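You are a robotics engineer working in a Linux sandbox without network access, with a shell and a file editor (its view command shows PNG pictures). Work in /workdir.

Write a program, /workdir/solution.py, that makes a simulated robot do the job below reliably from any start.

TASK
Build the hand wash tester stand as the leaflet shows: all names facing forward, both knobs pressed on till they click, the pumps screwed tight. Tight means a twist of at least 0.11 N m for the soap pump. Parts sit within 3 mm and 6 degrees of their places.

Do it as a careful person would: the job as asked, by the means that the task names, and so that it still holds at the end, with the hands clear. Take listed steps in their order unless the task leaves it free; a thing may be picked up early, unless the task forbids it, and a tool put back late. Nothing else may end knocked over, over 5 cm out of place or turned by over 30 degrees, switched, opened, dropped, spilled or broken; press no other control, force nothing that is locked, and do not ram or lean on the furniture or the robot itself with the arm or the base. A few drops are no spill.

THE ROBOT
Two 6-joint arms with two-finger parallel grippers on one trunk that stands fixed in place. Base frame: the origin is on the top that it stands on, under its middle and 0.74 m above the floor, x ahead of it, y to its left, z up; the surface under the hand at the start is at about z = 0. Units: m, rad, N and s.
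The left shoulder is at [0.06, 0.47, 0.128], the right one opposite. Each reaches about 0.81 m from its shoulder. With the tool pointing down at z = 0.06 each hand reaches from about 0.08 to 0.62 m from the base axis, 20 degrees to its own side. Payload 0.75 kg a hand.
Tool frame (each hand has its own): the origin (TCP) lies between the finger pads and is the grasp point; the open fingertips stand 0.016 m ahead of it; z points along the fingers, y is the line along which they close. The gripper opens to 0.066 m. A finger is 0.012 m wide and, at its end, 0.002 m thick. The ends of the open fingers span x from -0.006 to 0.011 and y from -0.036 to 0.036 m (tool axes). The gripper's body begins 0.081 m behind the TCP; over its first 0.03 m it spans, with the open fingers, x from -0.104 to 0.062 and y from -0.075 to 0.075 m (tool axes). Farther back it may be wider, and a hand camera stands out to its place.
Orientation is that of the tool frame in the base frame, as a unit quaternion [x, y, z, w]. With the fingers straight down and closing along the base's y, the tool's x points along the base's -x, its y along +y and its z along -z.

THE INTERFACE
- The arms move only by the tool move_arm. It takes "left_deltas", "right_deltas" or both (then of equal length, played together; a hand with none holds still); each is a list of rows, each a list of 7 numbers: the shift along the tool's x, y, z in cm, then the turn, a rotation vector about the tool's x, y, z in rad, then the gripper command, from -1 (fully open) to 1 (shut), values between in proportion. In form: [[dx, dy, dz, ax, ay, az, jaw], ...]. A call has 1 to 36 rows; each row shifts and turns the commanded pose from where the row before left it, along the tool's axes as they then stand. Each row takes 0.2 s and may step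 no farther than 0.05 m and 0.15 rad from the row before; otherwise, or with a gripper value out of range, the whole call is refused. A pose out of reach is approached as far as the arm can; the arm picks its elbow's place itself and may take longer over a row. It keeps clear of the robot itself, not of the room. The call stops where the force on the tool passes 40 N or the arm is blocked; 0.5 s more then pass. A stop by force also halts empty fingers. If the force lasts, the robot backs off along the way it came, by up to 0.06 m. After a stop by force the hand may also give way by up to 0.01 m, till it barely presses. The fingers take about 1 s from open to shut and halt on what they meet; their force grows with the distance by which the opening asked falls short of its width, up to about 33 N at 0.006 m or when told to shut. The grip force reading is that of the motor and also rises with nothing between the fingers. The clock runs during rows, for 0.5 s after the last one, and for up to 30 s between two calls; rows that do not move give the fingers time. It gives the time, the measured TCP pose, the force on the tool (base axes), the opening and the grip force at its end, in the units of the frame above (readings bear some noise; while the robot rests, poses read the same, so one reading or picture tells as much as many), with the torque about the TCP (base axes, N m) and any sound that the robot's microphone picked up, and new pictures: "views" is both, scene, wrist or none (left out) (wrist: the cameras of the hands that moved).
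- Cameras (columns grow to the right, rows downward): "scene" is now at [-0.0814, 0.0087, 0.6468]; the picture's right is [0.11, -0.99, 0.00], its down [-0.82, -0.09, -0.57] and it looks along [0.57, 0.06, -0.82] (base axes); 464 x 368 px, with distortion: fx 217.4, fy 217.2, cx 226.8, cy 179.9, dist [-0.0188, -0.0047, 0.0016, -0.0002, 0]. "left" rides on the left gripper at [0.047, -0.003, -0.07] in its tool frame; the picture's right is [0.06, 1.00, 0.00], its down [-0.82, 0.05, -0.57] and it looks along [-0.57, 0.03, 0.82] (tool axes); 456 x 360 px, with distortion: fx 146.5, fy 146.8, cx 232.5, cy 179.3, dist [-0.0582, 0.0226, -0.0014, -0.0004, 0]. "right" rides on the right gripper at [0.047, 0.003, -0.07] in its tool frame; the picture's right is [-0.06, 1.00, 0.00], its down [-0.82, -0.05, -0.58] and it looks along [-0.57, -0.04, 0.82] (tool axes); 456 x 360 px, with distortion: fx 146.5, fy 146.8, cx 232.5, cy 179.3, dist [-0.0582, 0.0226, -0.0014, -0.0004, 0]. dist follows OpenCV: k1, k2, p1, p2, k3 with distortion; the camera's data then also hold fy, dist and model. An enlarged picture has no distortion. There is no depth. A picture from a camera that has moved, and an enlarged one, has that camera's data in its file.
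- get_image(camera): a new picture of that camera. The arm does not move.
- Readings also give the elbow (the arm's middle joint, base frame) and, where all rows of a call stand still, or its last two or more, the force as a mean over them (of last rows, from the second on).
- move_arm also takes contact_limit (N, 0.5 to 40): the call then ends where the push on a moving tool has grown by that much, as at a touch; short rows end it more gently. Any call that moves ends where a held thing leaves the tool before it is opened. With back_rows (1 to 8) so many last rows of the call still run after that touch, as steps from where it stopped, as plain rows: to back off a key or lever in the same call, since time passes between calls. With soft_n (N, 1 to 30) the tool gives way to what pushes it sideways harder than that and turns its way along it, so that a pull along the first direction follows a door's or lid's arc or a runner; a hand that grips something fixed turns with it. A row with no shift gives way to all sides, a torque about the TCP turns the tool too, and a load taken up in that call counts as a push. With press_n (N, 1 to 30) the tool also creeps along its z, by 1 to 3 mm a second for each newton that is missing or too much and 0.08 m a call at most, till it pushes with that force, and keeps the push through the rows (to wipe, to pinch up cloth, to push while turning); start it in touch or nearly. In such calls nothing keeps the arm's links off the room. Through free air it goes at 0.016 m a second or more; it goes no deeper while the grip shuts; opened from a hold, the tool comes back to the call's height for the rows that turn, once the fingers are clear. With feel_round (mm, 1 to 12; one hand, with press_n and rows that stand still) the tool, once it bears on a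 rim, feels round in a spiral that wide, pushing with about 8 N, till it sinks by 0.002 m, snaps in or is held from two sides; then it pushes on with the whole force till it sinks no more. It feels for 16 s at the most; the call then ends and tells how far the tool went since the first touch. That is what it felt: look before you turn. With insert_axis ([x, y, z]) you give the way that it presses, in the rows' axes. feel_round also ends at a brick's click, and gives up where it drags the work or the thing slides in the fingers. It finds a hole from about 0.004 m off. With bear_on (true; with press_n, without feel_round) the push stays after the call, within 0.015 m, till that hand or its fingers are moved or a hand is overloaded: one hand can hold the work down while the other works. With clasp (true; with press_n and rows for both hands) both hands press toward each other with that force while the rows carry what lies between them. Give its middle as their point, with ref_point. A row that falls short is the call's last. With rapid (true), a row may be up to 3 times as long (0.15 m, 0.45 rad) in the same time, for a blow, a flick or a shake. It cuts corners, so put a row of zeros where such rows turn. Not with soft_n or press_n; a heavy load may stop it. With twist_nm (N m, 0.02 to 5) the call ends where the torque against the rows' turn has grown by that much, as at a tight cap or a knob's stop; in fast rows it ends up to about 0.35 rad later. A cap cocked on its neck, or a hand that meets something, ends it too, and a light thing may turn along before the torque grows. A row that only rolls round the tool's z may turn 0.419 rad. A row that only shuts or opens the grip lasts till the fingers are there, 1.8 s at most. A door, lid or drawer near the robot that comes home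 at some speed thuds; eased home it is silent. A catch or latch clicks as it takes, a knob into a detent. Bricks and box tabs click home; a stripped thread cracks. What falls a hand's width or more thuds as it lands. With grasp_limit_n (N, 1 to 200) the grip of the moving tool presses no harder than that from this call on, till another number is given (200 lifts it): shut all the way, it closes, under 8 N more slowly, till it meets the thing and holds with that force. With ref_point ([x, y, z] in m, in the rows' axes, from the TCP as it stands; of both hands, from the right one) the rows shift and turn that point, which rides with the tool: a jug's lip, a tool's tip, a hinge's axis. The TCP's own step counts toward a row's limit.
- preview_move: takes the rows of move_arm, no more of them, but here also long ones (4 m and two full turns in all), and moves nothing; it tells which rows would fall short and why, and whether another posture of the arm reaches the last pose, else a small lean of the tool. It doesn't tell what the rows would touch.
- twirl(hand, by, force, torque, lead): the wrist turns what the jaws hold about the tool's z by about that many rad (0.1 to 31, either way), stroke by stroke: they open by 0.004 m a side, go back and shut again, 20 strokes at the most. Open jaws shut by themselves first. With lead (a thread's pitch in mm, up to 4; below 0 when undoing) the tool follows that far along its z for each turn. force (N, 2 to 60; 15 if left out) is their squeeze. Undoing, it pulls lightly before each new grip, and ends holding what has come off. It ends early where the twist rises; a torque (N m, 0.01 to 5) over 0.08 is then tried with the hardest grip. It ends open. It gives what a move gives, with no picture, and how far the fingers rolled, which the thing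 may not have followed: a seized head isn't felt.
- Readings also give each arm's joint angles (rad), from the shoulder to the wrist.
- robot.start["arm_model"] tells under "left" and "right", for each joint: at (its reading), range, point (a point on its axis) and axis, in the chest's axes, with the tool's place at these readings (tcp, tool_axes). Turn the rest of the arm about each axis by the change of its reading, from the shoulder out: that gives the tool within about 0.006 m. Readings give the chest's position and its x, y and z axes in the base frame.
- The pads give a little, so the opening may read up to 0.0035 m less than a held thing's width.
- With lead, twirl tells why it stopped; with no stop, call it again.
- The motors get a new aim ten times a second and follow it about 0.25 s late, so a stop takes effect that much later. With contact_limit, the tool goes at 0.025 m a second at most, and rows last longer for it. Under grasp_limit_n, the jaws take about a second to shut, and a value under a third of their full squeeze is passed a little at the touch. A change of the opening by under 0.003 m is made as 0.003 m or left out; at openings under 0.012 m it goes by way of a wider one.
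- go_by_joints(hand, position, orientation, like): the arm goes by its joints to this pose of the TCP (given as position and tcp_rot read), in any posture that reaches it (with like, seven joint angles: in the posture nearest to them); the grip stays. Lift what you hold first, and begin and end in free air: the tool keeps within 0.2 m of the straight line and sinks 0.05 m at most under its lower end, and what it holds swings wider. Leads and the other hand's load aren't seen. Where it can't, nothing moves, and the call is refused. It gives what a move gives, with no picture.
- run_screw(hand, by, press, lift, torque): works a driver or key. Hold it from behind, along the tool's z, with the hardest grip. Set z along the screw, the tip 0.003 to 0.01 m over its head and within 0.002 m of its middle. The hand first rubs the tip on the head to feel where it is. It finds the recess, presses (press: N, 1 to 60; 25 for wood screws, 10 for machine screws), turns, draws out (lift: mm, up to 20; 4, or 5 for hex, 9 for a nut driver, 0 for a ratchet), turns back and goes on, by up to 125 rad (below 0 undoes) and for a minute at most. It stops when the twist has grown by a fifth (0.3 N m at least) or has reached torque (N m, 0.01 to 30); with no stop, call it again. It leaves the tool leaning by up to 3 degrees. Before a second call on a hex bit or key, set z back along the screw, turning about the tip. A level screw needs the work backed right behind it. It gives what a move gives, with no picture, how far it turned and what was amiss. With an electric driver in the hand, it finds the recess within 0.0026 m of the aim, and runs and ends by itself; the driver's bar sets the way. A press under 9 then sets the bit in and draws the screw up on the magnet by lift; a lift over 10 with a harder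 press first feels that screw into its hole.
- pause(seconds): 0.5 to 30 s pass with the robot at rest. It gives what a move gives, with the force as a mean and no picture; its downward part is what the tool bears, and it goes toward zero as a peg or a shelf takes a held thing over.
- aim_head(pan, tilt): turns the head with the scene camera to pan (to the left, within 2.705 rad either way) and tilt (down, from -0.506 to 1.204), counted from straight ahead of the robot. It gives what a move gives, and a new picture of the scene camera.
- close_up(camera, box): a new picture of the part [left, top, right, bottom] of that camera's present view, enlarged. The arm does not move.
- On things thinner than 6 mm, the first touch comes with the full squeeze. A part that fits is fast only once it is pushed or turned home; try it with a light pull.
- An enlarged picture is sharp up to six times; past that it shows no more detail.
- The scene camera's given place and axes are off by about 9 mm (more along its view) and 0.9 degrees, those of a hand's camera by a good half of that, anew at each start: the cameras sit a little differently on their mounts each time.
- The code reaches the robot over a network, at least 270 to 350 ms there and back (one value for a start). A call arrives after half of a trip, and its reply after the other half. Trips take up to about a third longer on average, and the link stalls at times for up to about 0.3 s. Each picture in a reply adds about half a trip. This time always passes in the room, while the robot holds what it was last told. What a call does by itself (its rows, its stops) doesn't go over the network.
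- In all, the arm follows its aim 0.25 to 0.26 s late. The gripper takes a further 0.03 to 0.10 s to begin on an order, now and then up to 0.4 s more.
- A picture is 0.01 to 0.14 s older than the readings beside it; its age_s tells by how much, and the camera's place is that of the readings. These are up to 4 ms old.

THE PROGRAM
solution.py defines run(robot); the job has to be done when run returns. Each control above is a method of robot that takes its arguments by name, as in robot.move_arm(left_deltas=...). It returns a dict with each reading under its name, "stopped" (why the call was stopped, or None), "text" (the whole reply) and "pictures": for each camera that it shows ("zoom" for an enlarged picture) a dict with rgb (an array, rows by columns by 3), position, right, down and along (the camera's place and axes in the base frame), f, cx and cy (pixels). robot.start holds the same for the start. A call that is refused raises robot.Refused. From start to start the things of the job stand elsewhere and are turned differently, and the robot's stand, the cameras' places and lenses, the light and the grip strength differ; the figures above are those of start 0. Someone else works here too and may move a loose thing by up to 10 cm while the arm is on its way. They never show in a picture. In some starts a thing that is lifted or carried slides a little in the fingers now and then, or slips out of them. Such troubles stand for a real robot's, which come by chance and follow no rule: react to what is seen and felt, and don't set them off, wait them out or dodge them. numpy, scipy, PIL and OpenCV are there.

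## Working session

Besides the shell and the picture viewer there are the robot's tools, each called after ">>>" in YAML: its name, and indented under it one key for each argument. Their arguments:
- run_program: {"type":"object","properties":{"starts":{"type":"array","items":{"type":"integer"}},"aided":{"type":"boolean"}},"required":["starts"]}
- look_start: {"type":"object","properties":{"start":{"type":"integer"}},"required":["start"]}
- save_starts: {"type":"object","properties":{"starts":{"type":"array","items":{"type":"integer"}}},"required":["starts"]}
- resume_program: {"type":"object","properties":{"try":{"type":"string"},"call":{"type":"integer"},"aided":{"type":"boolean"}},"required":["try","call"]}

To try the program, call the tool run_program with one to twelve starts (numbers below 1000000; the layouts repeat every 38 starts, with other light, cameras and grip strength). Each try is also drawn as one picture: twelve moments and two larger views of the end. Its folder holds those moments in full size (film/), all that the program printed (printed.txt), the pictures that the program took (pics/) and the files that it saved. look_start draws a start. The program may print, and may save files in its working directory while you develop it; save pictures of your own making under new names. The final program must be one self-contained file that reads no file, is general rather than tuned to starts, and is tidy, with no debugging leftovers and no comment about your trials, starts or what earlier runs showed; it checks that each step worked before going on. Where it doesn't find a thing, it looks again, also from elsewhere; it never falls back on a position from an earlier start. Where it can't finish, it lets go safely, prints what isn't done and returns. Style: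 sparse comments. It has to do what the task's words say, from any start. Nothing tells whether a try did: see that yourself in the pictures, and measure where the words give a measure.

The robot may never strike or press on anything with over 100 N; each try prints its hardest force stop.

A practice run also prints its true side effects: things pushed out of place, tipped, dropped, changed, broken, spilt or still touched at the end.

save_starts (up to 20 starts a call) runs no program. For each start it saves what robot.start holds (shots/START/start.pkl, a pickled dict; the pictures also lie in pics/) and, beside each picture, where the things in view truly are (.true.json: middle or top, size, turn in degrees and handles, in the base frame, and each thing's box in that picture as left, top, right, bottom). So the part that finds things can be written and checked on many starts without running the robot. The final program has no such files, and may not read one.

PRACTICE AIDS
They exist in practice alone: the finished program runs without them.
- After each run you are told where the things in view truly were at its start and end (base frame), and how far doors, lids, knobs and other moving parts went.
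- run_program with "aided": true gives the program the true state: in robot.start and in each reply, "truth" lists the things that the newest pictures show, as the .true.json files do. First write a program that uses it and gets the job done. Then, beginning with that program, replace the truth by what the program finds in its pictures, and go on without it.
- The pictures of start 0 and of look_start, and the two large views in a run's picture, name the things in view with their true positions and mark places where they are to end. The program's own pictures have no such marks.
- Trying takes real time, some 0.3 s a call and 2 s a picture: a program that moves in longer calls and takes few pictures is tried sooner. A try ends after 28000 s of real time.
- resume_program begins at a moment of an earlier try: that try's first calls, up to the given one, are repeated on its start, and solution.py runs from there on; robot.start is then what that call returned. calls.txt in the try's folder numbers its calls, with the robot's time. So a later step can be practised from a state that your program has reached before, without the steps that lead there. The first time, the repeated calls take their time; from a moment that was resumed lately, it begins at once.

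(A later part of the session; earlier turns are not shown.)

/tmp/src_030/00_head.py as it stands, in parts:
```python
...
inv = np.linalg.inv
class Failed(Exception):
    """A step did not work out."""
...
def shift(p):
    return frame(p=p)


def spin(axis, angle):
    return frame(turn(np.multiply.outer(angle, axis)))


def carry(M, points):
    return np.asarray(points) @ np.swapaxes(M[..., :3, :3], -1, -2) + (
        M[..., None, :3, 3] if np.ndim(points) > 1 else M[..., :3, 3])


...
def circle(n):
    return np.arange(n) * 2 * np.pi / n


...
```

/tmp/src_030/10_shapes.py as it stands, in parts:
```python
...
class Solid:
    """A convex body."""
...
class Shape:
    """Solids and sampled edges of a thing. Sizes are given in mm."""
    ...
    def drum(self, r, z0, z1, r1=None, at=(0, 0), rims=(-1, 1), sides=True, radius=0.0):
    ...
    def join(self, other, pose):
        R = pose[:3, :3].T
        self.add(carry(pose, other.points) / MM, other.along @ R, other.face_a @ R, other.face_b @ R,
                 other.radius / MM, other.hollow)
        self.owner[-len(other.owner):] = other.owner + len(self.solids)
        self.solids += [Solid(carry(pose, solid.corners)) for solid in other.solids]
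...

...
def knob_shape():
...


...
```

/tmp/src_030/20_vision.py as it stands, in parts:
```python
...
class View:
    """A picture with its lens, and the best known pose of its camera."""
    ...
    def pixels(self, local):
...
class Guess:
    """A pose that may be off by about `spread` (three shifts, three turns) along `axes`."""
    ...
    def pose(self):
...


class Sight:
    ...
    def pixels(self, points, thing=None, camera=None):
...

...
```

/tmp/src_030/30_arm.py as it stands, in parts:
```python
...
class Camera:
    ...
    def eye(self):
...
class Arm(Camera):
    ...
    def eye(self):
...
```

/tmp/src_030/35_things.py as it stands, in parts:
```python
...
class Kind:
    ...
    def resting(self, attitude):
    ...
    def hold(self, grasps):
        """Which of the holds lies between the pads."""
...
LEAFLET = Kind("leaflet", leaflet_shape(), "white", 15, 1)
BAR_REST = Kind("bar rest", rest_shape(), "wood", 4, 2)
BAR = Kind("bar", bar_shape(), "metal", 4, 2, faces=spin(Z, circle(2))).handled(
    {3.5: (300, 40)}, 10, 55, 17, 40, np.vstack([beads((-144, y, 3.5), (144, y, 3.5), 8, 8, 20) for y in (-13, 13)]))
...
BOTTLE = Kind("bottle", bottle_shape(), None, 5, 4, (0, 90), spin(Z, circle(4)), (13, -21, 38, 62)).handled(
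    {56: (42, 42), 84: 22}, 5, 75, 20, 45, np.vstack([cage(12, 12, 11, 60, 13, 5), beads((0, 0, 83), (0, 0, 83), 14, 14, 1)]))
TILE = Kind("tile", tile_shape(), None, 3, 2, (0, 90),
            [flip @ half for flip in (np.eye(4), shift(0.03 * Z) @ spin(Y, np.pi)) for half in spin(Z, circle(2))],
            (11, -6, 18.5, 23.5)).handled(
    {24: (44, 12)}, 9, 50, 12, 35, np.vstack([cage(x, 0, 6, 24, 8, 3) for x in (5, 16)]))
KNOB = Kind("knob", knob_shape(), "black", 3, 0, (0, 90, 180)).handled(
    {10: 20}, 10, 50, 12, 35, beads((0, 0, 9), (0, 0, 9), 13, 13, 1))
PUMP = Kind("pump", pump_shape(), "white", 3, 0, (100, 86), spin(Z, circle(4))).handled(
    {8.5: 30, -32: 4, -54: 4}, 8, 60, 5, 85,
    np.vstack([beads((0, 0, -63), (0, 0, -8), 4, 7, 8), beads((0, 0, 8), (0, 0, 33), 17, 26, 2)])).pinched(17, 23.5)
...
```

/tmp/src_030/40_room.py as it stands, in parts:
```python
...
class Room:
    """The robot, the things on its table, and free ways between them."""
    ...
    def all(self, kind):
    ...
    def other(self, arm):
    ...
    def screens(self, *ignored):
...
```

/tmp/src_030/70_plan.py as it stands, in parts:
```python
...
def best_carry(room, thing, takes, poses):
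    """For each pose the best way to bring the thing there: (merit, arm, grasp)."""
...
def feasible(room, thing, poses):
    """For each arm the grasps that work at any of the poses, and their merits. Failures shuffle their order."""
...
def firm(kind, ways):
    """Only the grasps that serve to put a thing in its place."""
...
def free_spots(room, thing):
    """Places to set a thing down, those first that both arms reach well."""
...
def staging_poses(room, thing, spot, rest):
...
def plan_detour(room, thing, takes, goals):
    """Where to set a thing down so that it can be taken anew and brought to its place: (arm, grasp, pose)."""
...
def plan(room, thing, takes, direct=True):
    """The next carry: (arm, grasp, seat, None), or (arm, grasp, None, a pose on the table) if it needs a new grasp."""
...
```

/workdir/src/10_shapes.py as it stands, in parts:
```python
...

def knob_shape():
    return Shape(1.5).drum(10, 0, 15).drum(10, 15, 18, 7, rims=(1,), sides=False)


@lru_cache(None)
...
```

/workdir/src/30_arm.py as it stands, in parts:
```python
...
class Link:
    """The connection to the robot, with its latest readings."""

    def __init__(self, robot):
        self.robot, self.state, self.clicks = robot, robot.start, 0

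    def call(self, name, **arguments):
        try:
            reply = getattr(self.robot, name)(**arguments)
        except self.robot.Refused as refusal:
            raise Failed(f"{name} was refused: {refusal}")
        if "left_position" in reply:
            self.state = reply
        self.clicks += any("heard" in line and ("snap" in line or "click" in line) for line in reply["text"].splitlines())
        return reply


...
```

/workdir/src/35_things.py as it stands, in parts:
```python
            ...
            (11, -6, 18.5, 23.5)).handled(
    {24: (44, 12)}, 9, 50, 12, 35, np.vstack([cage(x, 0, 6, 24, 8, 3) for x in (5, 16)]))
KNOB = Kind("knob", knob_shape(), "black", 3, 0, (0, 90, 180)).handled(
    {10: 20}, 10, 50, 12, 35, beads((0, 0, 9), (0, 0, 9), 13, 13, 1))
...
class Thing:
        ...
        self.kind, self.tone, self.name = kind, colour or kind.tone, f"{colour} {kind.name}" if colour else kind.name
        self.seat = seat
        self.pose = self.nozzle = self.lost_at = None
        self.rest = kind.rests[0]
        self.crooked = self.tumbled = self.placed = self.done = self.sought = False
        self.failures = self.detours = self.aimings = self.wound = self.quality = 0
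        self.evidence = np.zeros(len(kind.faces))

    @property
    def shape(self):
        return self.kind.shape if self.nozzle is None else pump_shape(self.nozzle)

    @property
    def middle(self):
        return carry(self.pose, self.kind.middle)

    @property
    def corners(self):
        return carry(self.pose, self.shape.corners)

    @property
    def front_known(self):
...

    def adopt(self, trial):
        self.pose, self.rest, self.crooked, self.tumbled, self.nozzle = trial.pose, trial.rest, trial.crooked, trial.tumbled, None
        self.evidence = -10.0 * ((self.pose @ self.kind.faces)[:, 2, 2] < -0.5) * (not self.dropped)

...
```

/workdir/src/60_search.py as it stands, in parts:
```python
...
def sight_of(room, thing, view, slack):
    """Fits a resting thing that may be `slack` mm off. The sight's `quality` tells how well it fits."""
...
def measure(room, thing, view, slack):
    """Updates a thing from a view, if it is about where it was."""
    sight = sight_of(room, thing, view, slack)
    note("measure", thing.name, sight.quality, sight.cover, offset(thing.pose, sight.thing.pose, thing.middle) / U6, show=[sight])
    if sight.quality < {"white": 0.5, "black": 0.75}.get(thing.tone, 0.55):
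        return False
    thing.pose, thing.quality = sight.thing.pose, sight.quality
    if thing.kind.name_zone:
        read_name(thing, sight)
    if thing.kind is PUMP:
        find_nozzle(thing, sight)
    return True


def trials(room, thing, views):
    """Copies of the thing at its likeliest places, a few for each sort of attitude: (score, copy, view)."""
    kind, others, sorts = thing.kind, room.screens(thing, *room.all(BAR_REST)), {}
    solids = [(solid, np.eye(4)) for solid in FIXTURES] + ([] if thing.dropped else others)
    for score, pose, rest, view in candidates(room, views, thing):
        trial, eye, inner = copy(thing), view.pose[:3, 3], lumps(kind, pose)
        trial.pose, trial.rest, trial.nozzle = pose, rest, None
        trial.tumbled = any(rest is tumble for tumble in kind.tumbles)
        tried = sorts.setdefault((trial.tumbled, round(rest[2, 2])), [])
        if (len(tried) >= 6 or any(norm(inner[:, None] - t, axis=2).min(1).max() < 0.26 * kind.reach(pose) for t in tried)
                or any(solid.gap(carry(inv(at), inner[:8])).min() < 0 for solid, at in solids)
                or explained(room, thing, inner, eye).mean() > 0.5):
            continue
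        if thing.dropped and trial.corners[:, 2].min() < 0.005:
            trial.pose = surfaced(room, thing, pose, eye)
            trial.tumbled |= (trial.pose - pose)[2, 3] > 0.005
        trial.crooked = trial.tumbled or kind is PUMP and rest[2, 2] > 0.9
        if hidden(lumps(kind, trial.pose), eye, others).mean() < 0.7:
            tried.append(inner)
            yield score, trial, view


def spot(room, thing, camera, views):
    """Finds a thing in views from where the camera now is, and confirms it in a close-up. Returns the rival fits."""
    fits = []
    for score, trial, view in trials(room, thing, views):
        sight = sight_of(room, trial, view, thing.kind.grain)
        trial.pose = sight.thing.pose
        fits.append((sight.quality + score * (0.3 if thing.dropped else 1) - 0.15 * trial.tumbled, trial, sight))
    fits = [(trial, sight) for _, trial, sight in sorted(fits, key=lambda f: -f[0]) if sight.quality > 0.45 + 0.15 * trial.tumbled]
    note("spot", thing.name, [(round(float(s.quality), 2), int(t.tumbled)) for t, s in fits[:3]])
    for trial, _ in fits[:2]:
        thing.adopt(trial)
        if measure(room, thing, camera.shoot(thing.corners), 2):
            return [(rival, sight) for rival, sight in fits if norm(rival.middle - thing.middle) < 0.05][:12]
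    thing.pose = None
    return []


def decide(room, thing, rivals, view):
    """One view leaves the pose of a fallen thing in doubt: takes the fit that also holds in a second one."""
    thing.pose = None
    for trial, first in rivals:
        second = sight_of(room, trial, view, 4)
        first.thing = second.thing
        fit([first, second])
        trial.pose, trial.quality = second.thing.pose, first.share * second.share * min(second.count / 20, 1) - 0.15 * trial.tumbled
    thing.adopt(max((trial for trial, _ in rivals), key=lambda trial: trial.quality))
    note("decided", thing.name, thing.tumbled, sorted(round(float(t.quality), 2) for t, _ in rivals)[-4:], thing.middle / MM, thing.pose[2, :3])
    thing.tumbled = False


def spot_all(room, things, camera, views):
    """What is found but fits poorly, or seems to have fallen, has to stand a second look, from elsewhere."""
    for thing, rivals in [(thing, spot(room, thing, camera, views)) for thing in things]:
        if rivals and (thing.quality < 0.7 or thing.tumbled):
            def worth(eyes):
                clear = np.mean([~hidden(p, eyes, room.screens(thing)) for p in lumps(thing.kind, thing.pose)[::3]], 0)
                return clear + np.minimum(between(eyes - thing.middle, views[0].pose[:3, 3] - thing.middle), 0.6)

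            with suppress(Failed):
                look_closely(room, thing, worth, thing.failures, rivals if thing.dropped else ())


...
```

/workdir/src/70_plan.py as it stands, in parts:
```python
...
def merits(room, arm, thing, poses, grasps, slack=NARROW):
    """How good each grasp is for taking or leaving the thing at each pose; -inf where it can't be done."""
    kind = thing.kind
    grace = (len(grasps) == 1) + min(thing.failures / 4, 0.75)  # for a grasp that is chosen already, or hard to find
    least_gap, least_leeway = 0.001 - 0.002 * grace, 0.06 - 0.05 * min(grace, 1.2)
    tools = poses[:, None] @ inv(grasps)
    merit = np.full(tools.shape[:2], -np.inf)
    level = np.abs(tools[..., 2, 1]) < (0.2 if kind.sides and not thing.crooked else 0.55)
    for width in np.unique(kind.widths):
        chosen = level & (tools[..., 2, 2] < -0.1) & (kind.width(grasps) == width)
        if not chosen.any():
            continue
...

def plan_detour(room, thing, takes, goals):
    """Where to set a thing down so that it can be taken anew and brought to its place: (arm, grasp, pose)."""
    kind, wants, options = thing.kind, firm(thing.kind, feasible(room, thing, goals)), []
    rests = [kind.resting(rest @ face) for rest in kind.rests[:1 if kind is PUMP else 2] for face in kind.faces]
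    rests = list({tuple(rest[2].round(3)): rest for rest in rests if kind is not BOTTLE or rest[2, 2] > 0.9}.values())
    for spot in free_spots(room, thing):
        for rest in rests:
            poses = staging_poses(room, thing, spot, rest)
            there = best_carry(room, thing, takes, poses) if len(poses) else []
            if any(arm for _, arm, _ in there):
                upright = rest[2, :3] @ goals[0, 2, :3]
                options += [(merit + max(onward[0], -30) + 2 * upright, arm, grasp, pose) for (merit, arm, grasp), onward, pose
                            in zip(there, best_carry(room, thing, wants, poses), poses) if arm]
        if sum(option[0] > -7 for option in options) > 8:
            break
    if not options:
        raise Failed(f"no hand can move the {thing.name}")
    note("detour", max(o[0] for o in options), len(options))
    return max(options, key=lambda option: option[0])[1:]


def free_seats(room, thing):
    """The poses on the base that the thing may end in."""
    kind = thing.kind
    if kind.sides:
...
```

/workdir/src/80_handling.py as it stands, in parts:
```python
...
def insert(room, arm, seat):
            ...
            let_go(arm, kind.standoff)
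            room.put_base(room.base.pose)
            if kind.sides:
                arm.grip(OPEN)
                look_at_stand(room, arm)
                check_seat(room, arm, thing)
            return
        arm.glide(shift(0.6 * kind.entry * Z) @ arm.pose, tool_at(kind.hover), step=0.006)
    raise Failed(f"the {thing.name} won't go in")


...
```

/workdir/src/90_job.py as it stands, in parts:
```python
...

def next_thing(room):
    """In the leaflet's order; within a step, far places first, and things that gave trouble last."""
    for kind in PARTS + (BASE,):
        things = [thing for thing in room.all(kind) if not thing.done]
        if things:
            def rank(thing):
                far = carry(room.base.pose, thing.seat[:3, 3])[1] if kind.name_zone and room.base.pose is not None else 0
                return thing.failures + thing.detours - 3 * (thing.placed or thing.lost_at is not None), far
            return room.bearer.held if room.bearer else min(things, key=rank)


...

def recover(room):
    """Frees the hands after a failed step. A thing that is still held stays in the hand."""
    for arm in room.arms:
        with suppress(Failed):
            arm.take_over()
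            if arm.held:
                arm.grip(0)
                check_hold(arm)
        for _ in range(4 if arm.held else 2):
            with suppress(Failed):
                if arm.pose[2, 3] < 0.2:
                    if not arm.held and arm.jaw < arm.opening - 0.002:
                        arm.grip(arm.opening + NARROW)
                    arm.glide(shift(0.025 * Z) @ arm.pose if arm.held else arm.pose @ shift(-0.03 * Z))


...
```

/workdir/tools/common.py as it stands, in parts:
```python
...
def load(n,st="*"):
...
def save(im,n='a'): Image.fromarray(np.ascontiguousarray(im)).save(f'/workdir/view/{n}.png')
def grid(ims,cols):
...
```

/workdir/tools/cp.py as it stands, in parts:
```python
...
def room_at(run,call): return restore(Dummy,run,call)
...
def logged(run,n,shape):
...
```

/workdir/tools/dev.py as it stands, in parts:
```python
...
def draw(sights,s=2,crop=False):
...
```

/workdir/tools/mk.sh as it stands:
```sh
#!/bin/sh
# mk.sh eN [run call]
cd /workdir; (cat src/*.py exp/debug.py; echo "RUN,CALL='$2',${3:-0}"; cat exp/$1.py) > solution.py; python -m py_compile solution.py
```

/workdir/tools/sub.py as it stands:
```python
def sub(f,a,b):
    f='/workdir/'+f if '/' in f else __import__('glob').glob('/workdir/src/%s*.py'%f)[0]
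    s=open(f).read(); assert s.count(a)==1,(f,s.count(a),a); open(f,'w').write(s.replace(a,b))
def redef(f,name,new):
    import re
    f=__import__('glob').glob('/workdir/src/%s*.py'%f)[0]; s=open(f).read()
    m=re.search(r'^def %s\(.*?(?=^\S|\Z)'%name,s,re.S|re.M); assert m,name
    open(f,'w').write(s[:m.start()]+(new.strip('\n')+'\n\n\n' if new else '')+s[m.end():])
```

```bash
cd /workdir; cat /tmp/d.py; ls runs/030_start77/spot* runs/030_start76/spot*; cat tools/ds.py
```

```text
exec(open('/workdir/tools/cp.py').read())
run='029_start52'; room=room_at(run,324)
def note(*a,show=None): print(*a)
t=room.all(TILE)[3]; t.lose(np.array([.34,.15,0]))
for n,m in ((115,147),(147,115),(115,172)):
    v=logged(run,n,TILE.shape).view; t.pose=None; t0=time.time()
    class C: shoot=lambda *a: v
    r=spot(room,t,C,[v]); print(t.middle*1000,t.pose[2,:3],time.time()-t0)
    decide(room,t,r,logged(run,m,TILE.shape).view)
runs/030_start76/spot_130_1.pkl
runs/030_start76/spot_266_2.pkl
runs/030_start76/spot_317_3.pkl
runs/030_start76/spot_332_4.pkl
runs/030_start76/spot_347_5.pkl
runs/030_start76/spot_362_6.pkl
runs/030_start76/spot_402_7.pkl
runs/030_start76/spot_453_8.pkl
runs/030_start76/spot_468_9.pkl
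runs/030_start76/spot_483_10.pkl
runs/030_start76/spot_498_11.pkl
runs/030_start76/spot_536_12.pkl
runs/030_start76/spot_717_13.pkl
runs/030_start77/spot_199_1.pkl
runs/030_start77/spot_348_2.pkl
runs/030_start77/spot_408_3.pkl
runs/030_start77/spot_423_4.pkl
runs/030_start77/spot_438_5.pkl
runs/030_start77/spot_453_6.pkl
runs/030_start77/spot_468_7.pkl
runs/030_start77/spot_499_8.pkl
runs/030_start77/spot_624_9.pkl
# offline evaluation of logged fits: python tools/ds.py
exec(open('/workdir/tools/cp.py').read())
import re
def entries(pattern,runs='02[3-9]'):
    for f in sorted(glob.glob('/workdir/runs/%s_start*/debug.txt'%runs)):
        for l in open(f):
            m=re.match(r'\[\d+ \d+s\]#(\d+) '+pattern,l)
            if m: yield f.split('/')[3],int(m.group(1))
def is_true(s,word,mid,tol=.022):
    c=carry(s.thing.pose,mid); return any(word in t['name'] and norm(np.array(t['centre'])-c)<tol for t in s.truth)
def show(v): return ' '.join('%d'%(100*x) for x in np.percentile(v,[0,2,10,25,50,75,90,98,100]))+' n=%d'%len(v)
def regrade(s,tries=1):
    g=s.thing; s.thing=Guess(g.pose,(0,)*6,g.pivot); s.thing.spread=g.spread
    s=fit_from_many(s,tries); return s,s.share*min(s.cover/.5,s.count/20,1)
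def pumps():
    T,F=[],[]
    for run,n in entries('measure pump [01]'):
        s=logged(run,n,PUMP.shape); t=is_true(s,'pump',PUMP.middle)
        if t and s.a[2]<.5: continue
        s,q=regrade(s,1 if t else 4); (T if t else F).append((round(float(q),2),run[1:3]+'/'+run[9:],n))
    print('true',show([x[0] for x in T]),sorted(T)[:8]); print('false',show([x[0] for x in F]),sorted(F)[-8:])
```

```bash
cd /workdir; cat >> tools/cp.py <<'E'
def spot_case(run,name,cp):
    d=pickle.load(open('/workdir/runs/%s/spot_%s.pkl'%(run,name),'rb')); room=room_at(run,cp)
    for t,x in zip(room.things,d['things']): t.__dict__.update(x); t.rest=next((r for r in t.kind.rests if np.allclose(r,t.rest)),t.rest)
    vs=[]
    for x in d['views']:
        v=View(dict(x['raw'],rgb=cv2.imdecode(x['raw']['rgb'],1))); v.pose=x['pose']; v.fingers=[(Solid(c),p) for c,p in x['fingers']]; vs.append(v)
    return room,room.things[d['i']],vs
E
cat > /tmp/d.py <<'E'
exec(open('/workdir/tools/cp.py').read())
def note(*a,show=None): print(*a)
for run,name,cp,n,ms in (('030_start77','408_3',409,169,(167,173,176)),('030_start76','468_9',469,166,(167,170)),('030_start76','317_3',295,124,(125,146,149))):
  for m in ms:
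    room,t,vs=spot_case(run,name,cp); v=logged(run,n,t.shape).view
    class C: shoot=lambda *a: v
    r=spot(room,t,C,vs); print(t.middle*1000,t.pose[2,:3])
    decide(room,t,r,logged(run,m,t.shape).view); print([(round(float(x.quality),2),round(float(x.pose[2,2]),1),int(x.tumbled)) for x,_ in r]);print()
E
time python /tmp/d.py
```

```text
spot knob [(0.9, 0), (0.88, 0), (0.79, 0)]
measure knob 0.9166666666666666 1.0 [-0.18  0.14 -0.07  0.    0.    1.34]
[ 301.04 -369.7     9.84] [0. 1. 0.]
decided knob False [-0.06, 0.05, 0.09, 0.1] [ 306.64 -371.03    7.07] [ 0.  0. -1.]
[(0.09, -0.0, 0), (0.1, -1.0, 0), (0.05, 1.0, 0), (-0.07, -0.3, 1), (-0.07, -0.3, 1), (-0.08, 0.0, 1), (-0.08, 0.0, 1), (-0.07, 0.0, 1), (-0.06, -1.0, 1), (-0.07, -1.0, 1), (-0.06, -1.0, 1), (-0.11, -0.1, 1)]

spot knob [(0.9, 0), (0.88, 0), (0.79, 0)]
measure knob 0.9166666666666666 1.0 [-0.18  0.14 -0.07  0.    0.    1.34]
[ 301.04 -369.7     9.84] [0. 1. 0.]
decided knob False [-0.01, 0.09, 0.09, 0.1] [ 307.35 -371.29    7.24] [ 0.  0. -1.]
[(0.09, 0.0, 0), (0.1, -1.0, 0), (0.09, 1.0, 0), (-0.06, -0.2, 1), (-0.06, -0.3, 1), (-0.07, 0.1, 1), (-0.05, 0.1, 1), (-0.08, 0.1, 1), (-0.08, -1.0, 1), (-0.07, -1.0, 1), (-0.06, -1.0, 1), (-0.01, -0.1, 1)]

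spot knob [(0.9, 0), (0.88, 0), (0.79, 0)]
measure knob 0.9166666666666666 1.0 [-0.18  0.14 -0.07  0.    0.    1.34]
[ 301.04 -369.7     9.84] [0. 1. 0.]
decided knob False [-0.0, 0.07, 0.08, 0.1] [ 307.31 -370.85    9.83] [-0.  1.  0.]
[(0.1, 0.0, 0), (0.07, -1.0, 0), (0.08, 1.0, 0), (-0.07, -0.3, 1), (-0.08, -0.3, 1), (-0.07, 0.1, 1), (-0.08, 0.1, 1), (-0.07, 0.1, 1), (-0.05, -1.0, 1), (0.0, -1.0, 1), (-0.06, -1.0, 1), (-0.0, -0.1, 1)]
Traceback (most recent call last):
  File "/tmp/d.py", line 7, in <module>
    r=spot(room,t,C,vs); print(t.middle*1000,t.pose[2,:3])
  File "/workdir/src/60_search.py", line 195, in spot
    for score, trial, view in trials(room, thing, views):
                              ~~~~~~^^^^^^^^^^^^^^^^^^^^
  File "/workdir/src/60_search.py", line 174, in trials
    for score, pose, rest, view in candidates(room, views, thing):
                                   ~~~~~~~~~~^^^^^^^^^^^^^^^^^^^^
  File "/workdir/src/60_search.py", line 70, in candidates
    for rest, centre, radius, bonus in places_for(room, thing):
                                       ~~~~~~~~~~^^^^^^^^^^^^^
  File "/workdir/src/60_search.py", line 58, in places_for
    places += [(shift(pose[2, 3] * Z), levelled(room.base.pose @ pose)[:3, 3], 0.003, 0.3) for pose in seats]
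                      ~~~~^^^^^^
TypeError: 'NoneType' object is not subscriptable

real	0m32.663s
user	0m32.718s
sys	0m0.152s
```

```bash
cd /workdir; cat > /tmp/e.py <<'E'
exec(open('/workdir/tools/sub.py').read())
sub('60','''        first.thing = second.thing
''','''        first.thing, first.camera = second.thing, Guess(first.view.pose @ np.eye(4), (3, 3, 3, 0, 0, 0))
        first.camera.u[:3] = (carry(second.thing.pose, thing.kind.middle) - trial.middle) / 0.003
''')
sub('60','first.view.pose @ np.eye(4)','first.view.pose')
sub('60','second = sight_of(room, trial, view, 4)','second = sight_of(room, trial, view, 5)')
E
python /tmp/e.py; sed -i "s/    for t,x in zip(room.things,d\['things'\]):/    room.things=[t for t in make_things() if t.name in [x['name'] for x in d['things']]]; room.base=room.things[0]\n&/" tools/cp.py; sed -i "s/'468_9',469/'468_9',295/" /tmp/d.py; time python /tmp/d.py | grep -v -E "^spot|^measure"
```

```text
[ 301.04 -369.7     9.84] [0. 1. 0.]
decided knob False [0.59, 0.6, 0.61, 0.73] [ 306.71 -371.1     6.98] [-0. -0. -1.]
[(0.61, 0.0, 0), (0.73, -1.0, 0), (0.59, 1.0, 0), (0.48, 0.0, 1), (0.55, -0.3, 1), (0.49, 0.0, 1), (0.49, 0.0, 1), (0.48, 0.0, 1), (0.58, -1.0, 1), (0.6, -1.0, 1), (0.58, -1.0, 1), (0.38, -0.1, 1)]

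[ 301.04 -369.7     9.84] [0. 1. 0.]
decided knob False [0.71, 0.73, 0.8, 0.88] [ 307.34 -371.31    7.29] [ 0.  0. -1.]
[(0.52, 0.0, 0), (0.88, -1.0, 0), (0.8, 1.0, 0), (0.36, -0.3, 1), (0.37, -0.3, 1), (0.36, 0.1, 1), (0.37, 0.1, 1), (0.33, 0.1, 1), (0.71, -1.0, 1), (0.73, -1.0, 1), (0.71, -1.0, 1), (0.41, -0.1, 1)]

[ 301.04 -369.7     9.84] [0. 1. 0.]
decided knob False [0.71, 0.72, 0.8, 0.8] [ 307.64 -371.48    8.4 ] [ 0. -0.  1.]
[(0.61, 0.0, 0), (0.8, -1.0, 0), (0.8, 1.0, 0), (0.37, -0.3, 1), (0.42, 0.0, 1), (0.39, 0.1, 1), (0.36, 0.1, 1), (0.4, 0.1, 1), (0.72, -1.0, 1), (0.71, -1.0, 1), (0.71, -1.0, 1), (0.41, -0.1, 1)]
Traceback (most recent call last):
  File "/tmp/d.py", line 5, in <module>
    room,t,vs=spot_case(run,name,cp); v=logged(run,n,t.shape).view
              ~~~~~~~~~^^^^^^^^^^^^^
  File "<string>", line 14, in spot_case
  File "<string>", line 7, in room_at
  File "<string>", line 42, in restore
FileNotFoundError: [Errno 2] No such file or directory: '/workdir/runs/030_start76/cp_295.pkl'

real	0m33.862s
user	0m33.941s
sys	0m0.100s
```

```bash
cd /workdir; cat > /tmp/e.py <<'E'
exec(open('/workdir/tools/sub.py').read())
redef('10','knob_shape','''def knob_shape():
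    top = Shape(4).drum(10, 15, 18, 7, rims=(1,), sides=False)  # few samples, as glare may wipe out this rim
    return Shape(1.5).drum(10, 0, 15).join(top, np.eye(4))
''')
sub('35','''    def adopt(self, trial):''','''    @property
    def oddness(self):
        """How much better it has to fit in this attitude than in a usual one."""
        return 0.15 * self.tumbled + 0.1 * (self.kind is KNOB and self.pose[2, 2] < 0.9)

    def adopt(self, trial):''')
sub('60','''(0.3 if thing.dropped else 1) - 0.15 * trial.tumbled''','''(0.3 if thing.dropped else 1) - trial.oddness''')
sub('60','''sight.quality > 0.45 + 0.15 * trial.tumbled''','''sight.quality > 0.45 + trial.oddness''')
sub('60','''min(second.count / 20, 1) - 0.15 * trial.tumbled''','''min(second.count / 20, 1) - trial.oddness''')
sub('60','''        if rivals and (thing.quality < 0.7 or thing.tumbled):''','''        if rivals and (thing.quality < 0.7 or thing.dropped or thing.oddness):''')
sub('60','''rivals if thing.dropped else ())''','''rivals if thing.dropped or thing.oddness else ())''')
sub('60','or seems to have fallen','or may have fallen')
sub('60','''([] if thing.dropped else others)''','''room.screens(*(
        other for other in room.things if other is thing or other.kind is BAR_REST or thing.dropped and other.kind is not LEAFLET))''')
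E
python /tmp/e.py; ls runs/030_start76/cp_* | tr '\n' ' ' | sed 's/runs.030_start76.//g'; sed -i "s/,295,/,409,/g" /tmp/d.py; sed -i "s/room=room_at(run,cp)/room=room_at(run,int(min(glob.glob('\/workdir\/runs\/%s\/cp_*'%run)).split('cp_')[1][:-4]))/" tools/cp.py; time python /tmp/d.py | grep -v -E "^spot|^measure"
```

```text
cp_131.pkl cp_152.pkl cp_154.pkl cp_178.pkl cp_180.pkl cp_203.pkl cp_205.pkl cp_229.pkl cp_231.pkl cp_267.pkl cp_291.pkl cp_293.pkl cp_318.pkl cp_333.pkl cp_348.pkl cp_363.pkl cp_386.pkl cp_388.pkl cp_405.pkl cp_411.pkl cp_432.pkl cp_433.pkl cp_454.pkl cp_469.pkl cp_484.pkl cp_499.pkl cp_522.pkl cp_537.pkl cp_545.pkl cp_563.pkl cp_619.pkl cp_640.pkl cp_697.pkl cp_718.pkl cp_737.pkl cp_75.pkl cp_808.pkl cp_831.pkl cp_842.pkl cp_862.pkl cp_947.pkl cp_953.pkl cp_97.pkl cp_99.pkl [ 303.63 -372.28    8.91] [-0. -0.  1.]
decided knob False [0.54, 0.55, 0.64, 0.69] [ 307.56 -371.96    8.83] [0. 0. 1.]
[(0.69, 1.0, 0), (0.64, -1.0, 0), (0.55, 1.0, 1), (0.38, 0.1, 1), (0.43, 1.0, 1), (0.54, 1.0, 1), (0.42, -0.2, 1), (0.47, -1.0, 1), (0.36, 0.1, 1), (0.36, 0.0, 1), (0.31, -0.0, 1), (0.46, -1.0, 1)]

[ 303.63 -372.28    8.91] [-0. -0.  1.]
decided knob False [0.69, 0.69, 0.76, 0.84] [ 307.6  -371.4     8.37] [ 0. -0.  1.]
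[(0.84, 1.0, 0), (0.76, -1.0, 0), (0.69, 1.0, 1), (0.36, -0.0, 1), (0.58, 1.0, 1), (0.69, 1.0, 1), (0.09, -0.5, 1), (0.6, -1.0, 1), (0.25, 0.4, 1), (0.23, 0.3, 1), (0.29, 0.2, 1), (0.62, -1.0, 1)]

[ 303.63 -372.28    8.91] [-0. -0.  1.]
decided knob False [0.68, 0.69, 0.69, 0.84] [ 307.64 -371.48    8.39] [ 0. -0.  1.]
[(0.84, 1.0, 0), (0.68, -1.0, 0), (0.69, 1.0, 1), (0.42, 0.2, 1), (0.59, 1.0, 1), (0.69, 1.0, 1), (0.27, 0.0, 1), (0.6, -1.0, 1), (0.27, 0.1, 1), (0.26, 0.2, 1), (0.35, 0.2, 1), (0.6, -1.0, 1)]

[ 355.92 -445.72    8.99] [-0. -0.  1.]
decided knob False [0.54, 0.71, 0.73, 0.73] [ 356.58 -445.44    8.29] [-0. -0.  1.]
[(0.73, 1.0, 0), (0.73, 1.0, 0), (0.71, -1.0, 0), (0.4, 0.0, 0), (0.31, 0.0, 1), (0.54, 1.0, 1), (0.26, -0.0, 1), (0.49, -1.0, 1), (0.45, 1.0, 1), (0.24, -0.0, 1), (0.36, -0.9, 1), (0.2, -0.9, 1)]

[ 355.92 -445.72    8.99] [-0. -0.  1.]
decided knob False [0.56, 0.71, 0.71, 0.71] [ 356.79 -444.89    7.78] [ 0.  0. -1.]
[(0.71, 1.0, 0), (0.71, 1.0, 0), (0.71, -1.0, 0), (0.35, 0.0, 0), (0.22, -0.0, 1), (0.56, 1.0, 1), (0.27, -0.0, 1), (0.54, -1.0, 1), (0.44, 1.0, 1), (0.21, -0.0, 1), (0.39, -0.9, 1), (0.16, -0.9, 1)]

  face 1 0.2790445768063688 1.4245125242124181 0.0076935655
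[176.82  49.26  31.  ] [-0.  0.  1.]
decided yellow tile True [0.41, 0.49, 0.61, 0.61] [173.9   43.33  33.21] [-0.02  1.    0.04]
[(0.36, 1.0, 0), (0.37, 0.1, 1), (0.15, 0.2, 1), (0.61, 0.0, 1), (0.61, 0.0, 1), (0.19, 0.1, 1), (0.4, 0.1, 1), (0.39, -0.1, 1), (0.25, -0.1, 1), (0.35, -0.1, 1), (0.49, -0.0, 1), (0.41, -0.1, 1)]

  face 1 0.2790445768063688 1.4245125242124181 0.0076935655
[176.82  49.26  31.  ] [-0.  0.  1.]
decided yellow tile True [0.44, 0.5, 0.62, 0.62] [174.2   43.49  33.42] [-0.01  1.    0.03]
[(0.39, 1.0, 0), (0.37, 0.1, 1), (0.08, 0.2, 1), (0.62, 0.0, 1), (0.62, 0.0, 1), (0.17, 0.1, 1), (0.44, 0.1, 1), (0.39, -0.1, 1), (0.09, -0.1, 1), (0.5, 0.0, 1), (0.44, 0.1, 1), (0.42, -0.1, 1)]

  face 1 0.2790445768063688 1.4245125242124181 0.0076935655
[176.82  49.26  31.  ] [-0.  0.  1.]
decided yellow tile True [0.62, 0.68, 0.71, 0.71] [175.91  45.86  32.1 ] [0.02 1.   0.01]
[(0.68, 1.0, 0), (0.56, 0.1, 1), (0.07, 0.6, 1), (0.71, 0.0, 1), (0.71, 0.0, 1), (0.4, -0.2, 1), (0.6, -0.0, 1), (0.62, -0.1, 1), (0.35, 0.2, 1), (0.4, 0.4, 1), (0.41, -0.4, 1), (0.62, 0.0, 1)]

real	2m17.716s
user	2m17.691s
sys	0m0.184s
```

```bash
cd /workdir; cat > /tmp/k.py <<'E'
exec(open('/workdir/tools/ds.py').read())
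ims=[]
for run,n in (('030_start77',169),('030_start77',167),('030_start76',166),('030_start76',167),('030_start76',170)):
    s=logged(run,n,KNOB.shape); room=Room(Dummy); t=room.all(KNOB)[0]
    for r in (0,2):
        t.rest=KNOB.rests[r]; t.pose=shift(carry(s.thing.pose,KNOB.middle)*[1,1,0])@t.rest
        x=sight_of(room,t,s.view,5); print(run,n,r,round(x.quality,2),round(x.score,2),carry(x.thing.pose,KNOB.middle)*1000)
        uv=x.pixels(x.points); c=uv.mean(0)*3; h=np.ptp(uv,axis=0).max()*3*.7
        ims.append(cv2.resize(cv2.getRectSubPix(draw([x],3),(int(2*h),)*2,tuple(c)),(270,270),interpolation=cv2.INTER_AREA))
save(grid(ims[::2]+ims[1::2],5))
E
python /tmp/k.py
```

```text
030_start77 169 0 0.89 0.87 [ 303.52 -372.18    9.08]
030_start77 169 2 0.92 0.91 [ 301.83 -370.51    8.92]
030_start77 167 0 0.84 0.83 [ 307.54 -371.93    8.86]
030_start77 167 2 0.85 0.84 [ 306.75 -371.13    6.97]
030_start76 166 0 0.77 0.79 [ 355.83 -445.64    9.1 ]
030_start76 166 2 0.82 0.82 [ 353.95 -443.68    8.95]
030_start76 167 0 0.93 0.93 [ 356.58 -445.44    8.31]
030_start76 167 2 0.98 0.98 [ 357.06 -444.77    7.93]
030_start76 170 0 0.9 0.91 [ 356.38 -445.52    8.35]
030_start76 170 2 0.98 0.98 [ 356.84 -444.84    7.97]
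```

View /workdir/view/a.png

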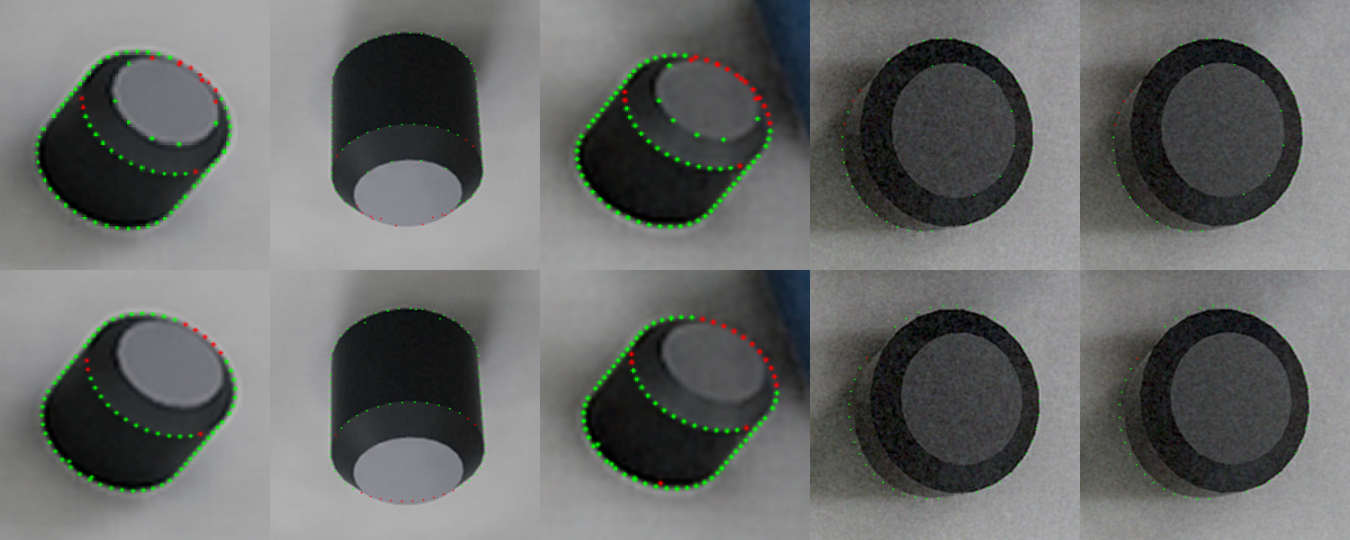

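```bash
cd /workdir; grep -c "heard: snap" runs/02[689]*/debug.txt runs/030*/debug.txt | cut -d: -f2 | sort | uniq -c; grep -h "heard: snap " runs/02[689]*/debug.txt | head -3 | cut -c1-200; cat > /tmp/e.py <<'E'
exec(open('/workdir/tools/sub.py').read())
sub('35','0.15 * self.tumbled + 0.1 * (self.kind is KNOB and self.pose[2, 2] < 0.9)','0.15 * (self.tumbled + (self.kind is KNOB) * (1 - self.pose[2, 2]))')
sub('35','(0, 90, 180)','(0, 90)')
sub('60','''        if rivals and (thing.quality < 0.7 or thing.dropped or thing.oddness):''','''        fallen = rivals and (thing.dropped or thing.oddness > 0.1)
        if fallen or rivals and thing.quality < 0.7:''')
sub('60','''rivals if thing.dropped or thing.oddness else ())''','''rivals if fallen else ())''')
sub('60','"black": 0.75','"black": 0.7')
sub('80','''    raise Failed(f"the {thing.name} won't go in")''','''    if kind is KNOB and thing.dropped:  # upside down it looks much the same
        arm.grasp = arm.grasp @ shift(2 * kind.middle) @ spin(Y, np.pi)
    raise Failed(f"the {thing.name} won't go in")''')
sub('30','''        self.clicks += any("heard" in line and ("snap" in line or "click" in line) for line in reply["text"].splitlines())
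''','''        sounds = " ".join(line for line in reply["text"].splitlines() if "heard" in line)
        self.clicks += ("snap" in sounds or "click" in sounds) - ("pop" in sounds)
''')
sub('30','''"""The connection to the robot, with its latest readings."""''','''"""The connection to the robot: its latest readings, and how many clicks it has heard that no pop has undone."""''')
sub('90','''def next_thing(room):''','''def count_knobs(room):
    """After a pop either knob may be loose, till as many clicks stand as there are knobs on."""
    knobs = [knob for knob in room.all(KNOB) if knob.placed]
    if room.link.clicks != sum(knob.done for knob in knobs):
        for knob in knobs:
            knob.done = room.link.clicks >= len(knobs)


def next_thing(room):''')
sub('90','''            recover(room)
''','''            recover(room)
        count_knobs(room)
''')
E
python /tmp/e.py
cat > /tmp/a.py <<'E'
exec(open('/workdir/tools/cp.py').read())
def note(*a,show=None): print(*a)
room=room_at('030_start78',246); t=room.all(BOTTLE)[0]; print(t.pose,t.middle,t.crooked,t.evidence,t.failures,t.rest)
takes=feasible(room,t,t.pose[None])
for arm,(g,m) in takes.items():
    print(arm.name,len(g))
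    for k in np.argsort(-m)[:30]: print('  ',round(m[k],1),BOTTLE.hold(g[k]),(t.pose@inv(g[k]))[:3,2],inv(g[k])[:3,2])
E
python /tmp/a.py
```

```text
      6 0
      3 1
     35 2
[303 810s]    >> move_arm {'press_n': 10, 'feel_round': 6} the right: [-0.0005, -0.0007, -0.001] | heard: snap | stopped in row 3 (right hand): SANK.
[344 904s]    >> move_arm {'press_n': 10, 'feel_round': 6} the right: [-0.0008, -0.0004, -0.0015] | heard: snap | stopped in row 3 (right hand): SANK.
[373 951s]    >> move_arm {'press_n': 10, 'feel_round': 6} the right: [-0.0001, -0.0006, -0.0089] | heard: snap | stopped in row 3 (right hand): SANK.
[[ 0.   -0.71 -0.71  0.17]
 [ 0.    0.71 -0.71  0.08]
 [ 1.   -0.    0.    0.02]
 [ 0.    0.    0.    1.  ]] [0.13 0.05 0.02] False [1.5 0.  0.  0. ] 4 [[ 0.   -1.    0.    0.  ]
 [ 0.    0.   -1.    0.05]
 [ 1.    0.    0.    0.02]
 [ 0.    0.    0.    1.  ]]
left 20
   0.7 0 [-0.35 -0.35 -0.87] [-0.87 -0.    0.5 ]
   0.5 0 [-0.35 -0.35 -0.87] [-0.87  0.    0.5 ]
   0.1 0 [-0.54 -0.54 -0.64] [-0.64 -0.    0.77]
   -0.0 0 [-0. -0. -1.] [-1.  0.  0.]
   -0.2 0 [-0.24 -0.24 -0.94] [-0.94  0.    0.34]
   -0.3 0 [ 0.12  0.12 -0.98] [-0.98  0.   -0.17]
   -0.4 0 [-0. -0. -1.] [-1.  0.  0.]
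   -0.6 0 [-0.12 -0.12 -0.98] [-0.98  0.    0.17]
   -0.7 0 [-0.24 -0.24 -0.94] [-0.94  0.    0.34]
   -0.8 0 [-0.46 -0.45 -0.77] [-0.77 -0.    0.64]
   -0.8 0 [ 0.12  0.12 -0.98] [-0.98  0.   -0.17]
   -1.1 0 [-0.54 -0.54 -0.64] [-0.64 -0.    0.77]
   -1.2 0 [-0.35 -0.35 -0.87] [-0.87 -0.    0.5 ]
   -1.2 0 [-0.12 -0.12 -0.98] [-0.98  0.    0.17]
   -1.5 0 [-0.24 -0.24 -0.94] [-0.94 -0.    0.34]
   -1.7 0 [-0.35 -0.35 -0.87] [-0.87  0.    0.5 ]
   -1.9 0 [-0.46 -0.45 -0.77] [-0.77 -0.    0.64]
   -2.0 0 [-0.24 -0.24 -0.94] [-0.94 -0.    0.34]
   -3.6 0 [-0.61 -0.61 -0.5 ] [-0.5  -0.    0.87]
   -4.2 0 [-0.61 -0.61 -0.5 ] [-0.5  -0.    0.87]
right 6
   1.5 0 [-0.12 -0.12 -0.98] [-0.98  0.    0.17]
   -0.3 0 [-0.12 -0.12 -0.98] [-0.98  0.    0.17]
   -0.6 0 [ 0.12  0.12 -0.98] [-0.98  0.   -0.17]
   -0.8 0 [-0. -0. -1.] [-1.  0.  0.]
   -1.1 0 [ 0.12  0.12 -0.98] [-0.98  0.   -0.17]
   -1.5 0 [-0. -0. -1.] [-1.  0.  0.]
```

```bash
cd /workdir; cat > /tmp/e.py <<'E'
exec(open('/workdir/tools/sub.py').read())
sub('70','''if kind is not BOTTLE or rest[2, 2] > 0.9}''','''if kind is not BOTTLE or rest[2, 2] > thing.rest[2, 2] - 0.9}''')
sub('35','{24: (44, 12)}','{24: (44, 12), 6: (44, 12)}')
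E
python /tmp/e.py; ls runs/030_start82/spot*
cat > /tmp/a.py <<'E'
exec(open('/workdir/tools/cp.py').read())
def note(*a,show=None): print(*a)
for run,cp,kind,i in (('030_start78',246,BOTTLE,0),('030_start76',405,TILE,1)):
  room=room_at(run,cp); t=room.all(kind)[i]
  for k in range(3):
    try:
        t0=time.time(); arm,g,seat_,pose=plan(room,t,feasible(room,t,t.pose[None])); print(t.name,arm.name,kind.hold(g),seat_ is not None,None if pose is None else pose[:3,2:].T,time.time()-t0)
    except Failed as e: print(e); break
    if pose is None: break
    t.pose,t.rest,t.crooked=pose,kind.resting(pose),False
room,t,vs=spot_case('030_start82',os.path.basename(glob.glob('/workdir/runs/030_start82/spot_440*')[0])[5:-4],0)
class C: shoot=lambda *a: logged('030_start82',173,BAR.shape).view
t0=time.time(); r=spot(room,t,C,vs); print(time.time()-t0,[(x.middle*1000,x.pose[2,:3]) for x,_ in r])
save(grid([(np.clip(v.rgb/2,0,1)**0.7*255).astype(np.uint8) for v in vs[3:5]],2))
E
python /tmp/a.py
```

```text
runs/030_start82/spot_195_4.pkl
runs/030_start82/spot_196_5.pkl
runs/030_start82/spot_198_6.pkl
runs/030_start82/spot_295_7.pkl
runs/030_start82/spot_440_8.pkl
runs/030_start82/spot_445_9.pkl
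runs/030_start82/spot_79_1.pkl
runs/030_start82/spot_81_2.pkl
runs/030_start82/spot_84_3.pkl
detour -28.248940589148276 215
pink bottle right 0 False [[-0.5  -0.87  0.  ]
 [ 0.13  0.08  0.02]] 1.7866411209106445
detour -27.959894229715726 208
pink bottle right 0 False [[-0.5  -0.87  0.  ]
 [ 0.13  0.08  0.02]] 1.6074223518371582
detour -27.959894229715726 208
pink bottle right 0 False [[-0.5  -0.87  0.  ]
 [ 0.13  0.08  0.02]] 1.5039234161376953
no hand can move the yellow tile
spot bar [(0.66, 0), (0.49, 0), (0.64, 1)]
measure bar 0.0 0.0 [ 0.    0.   -0.26  0.04 -0.01 -0.  ]
measure bar 0.5506329113924051 0.5887640449438202 [ 0.45  1.1  -0.26 -0.26  0.07 -0.41]
88.7752685546875 [(array([345.54, -38.6 ,  82.18]), array([0.01, 0.  , 1.  ]))]
```

View /workdir/view/a.png

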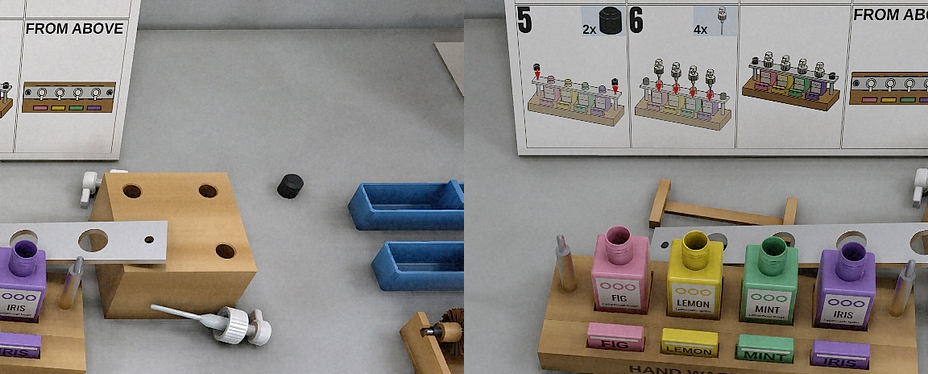

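```bash
cd /workdir; cat > /tmp/e.py <<'E'
exec(open('/workdir/tools/sub.py').read())
redef('70','plan_detour','''def plan_detour(room, thing, takes, goals):
    """Where to set a thing down so that it can be taken anew and brought to its place: (arm, grasp, pose)."""
    kind, spots, options = thing.kind, free_spots(room, thing), []
    toppled = kind is BOTTLE and thing.rest[2, 2] < 0.9
    if toppled and spots:  # it has to stand up first
        goals = shift(spots[0]) @ spin(Z, circle(12))
    wants = firm(kind, feasible(room, thing, goals))
    rests = kind.rests[:1 if kind in (BOTTLE, PUMP) and not toppled else 2]
    rests = {tuple((rest @ face)[2, :3].round(3)): kind.resting(rest @ face) for rest in rests for face in kind.faces}
    for spot in spots:
        for rest in rests.values():
            poses = staging_poses(room, thing, spot, rest)
            there = best_carry(room, thing, takes, poses) if len(poses) else []
            if any(arm for _, arm, _ in there):
                upright = (10 if toppled else 2) * rest[2, :3] @ goals[0, 2, :3]
                options += [(merit + max(onward[0], -30) + upright, arm, grasp, pose) for (merit, arm, grasp), onward, pose
                            in zip(there, best_carry(room, thing, wants, poses), poses) if arm]
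        if sum(option[0] > -7 for option in options) > 8:
            break
    if not options:
        raise Failed(f"no hand can move the {thing.name}")
    note("detour", max(o[0] for o in options), len(options))
    return max(options, key=lambda option: option[0])[1:]
''')
sub('70','min(thing.failures / 4, 0.75)','min(thing.failures / 4, 1.5)')
E
python /tmp/e.py
cat > /tmp/a.py <<'E'
exec(open('/workdir/tools/cp.py').read())
def note(*a,show=None): print(*a)
for run,cp,kind,i in (('030_start78',246,BOTTLE,0),('030_start76',405,TILE,1)):
  room=room_at(run,cp); t=room.all(kind)[i]; t.failures+=1
  for k in range(4):
    try:
        t0=time.time(); arm,g,seat_,pose=plan(room,t,feasible(room,t,t.pose[None])); print(t.name,arm.name,kind.hold(g),seat_ is not None,None if pose is None else pose[:3,2:].T.ravel(),time.time()-t0)
    except Failed as e: print(e,inv(room.base.pose)@t.pose); break
    if pose is None: break
    t.pose,t.rest,t.crooked=pose,kind.resting(pose),False
E
python /tmp/a.py
```

```text
detour 1.5115746728867205 22
pink bottle left 0 False [0.5  0.87 0.   0.14 0.05 0.02] 0.7572062015533447
detour 12.531415788745829 20
pink bottle left 0 False [0.   0.   1.   0.11 0.09 0.  ] 0.7793421745300293
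pink bottle left 0 True None 0.2726712226867676
detour -11.637603997610878 321
yellow tile right 0 False [ 1.   -0.   -0.    0.13 -0.14  0.01] 2.4479660987854004
yellow tile right 0 True None 0.03624272346496582
```

```bash
cd /workdir; tools/mk.sh full; rm -rf /tmp/src_031; cp -r src /tmp/src_031; python -m pyflakes solution.py 2>&1 | head; df -h /workdir | tail -1
```

```text
python3.13: No module named pyflakes
/dev/vda        252G   13G   69G  16% /
```

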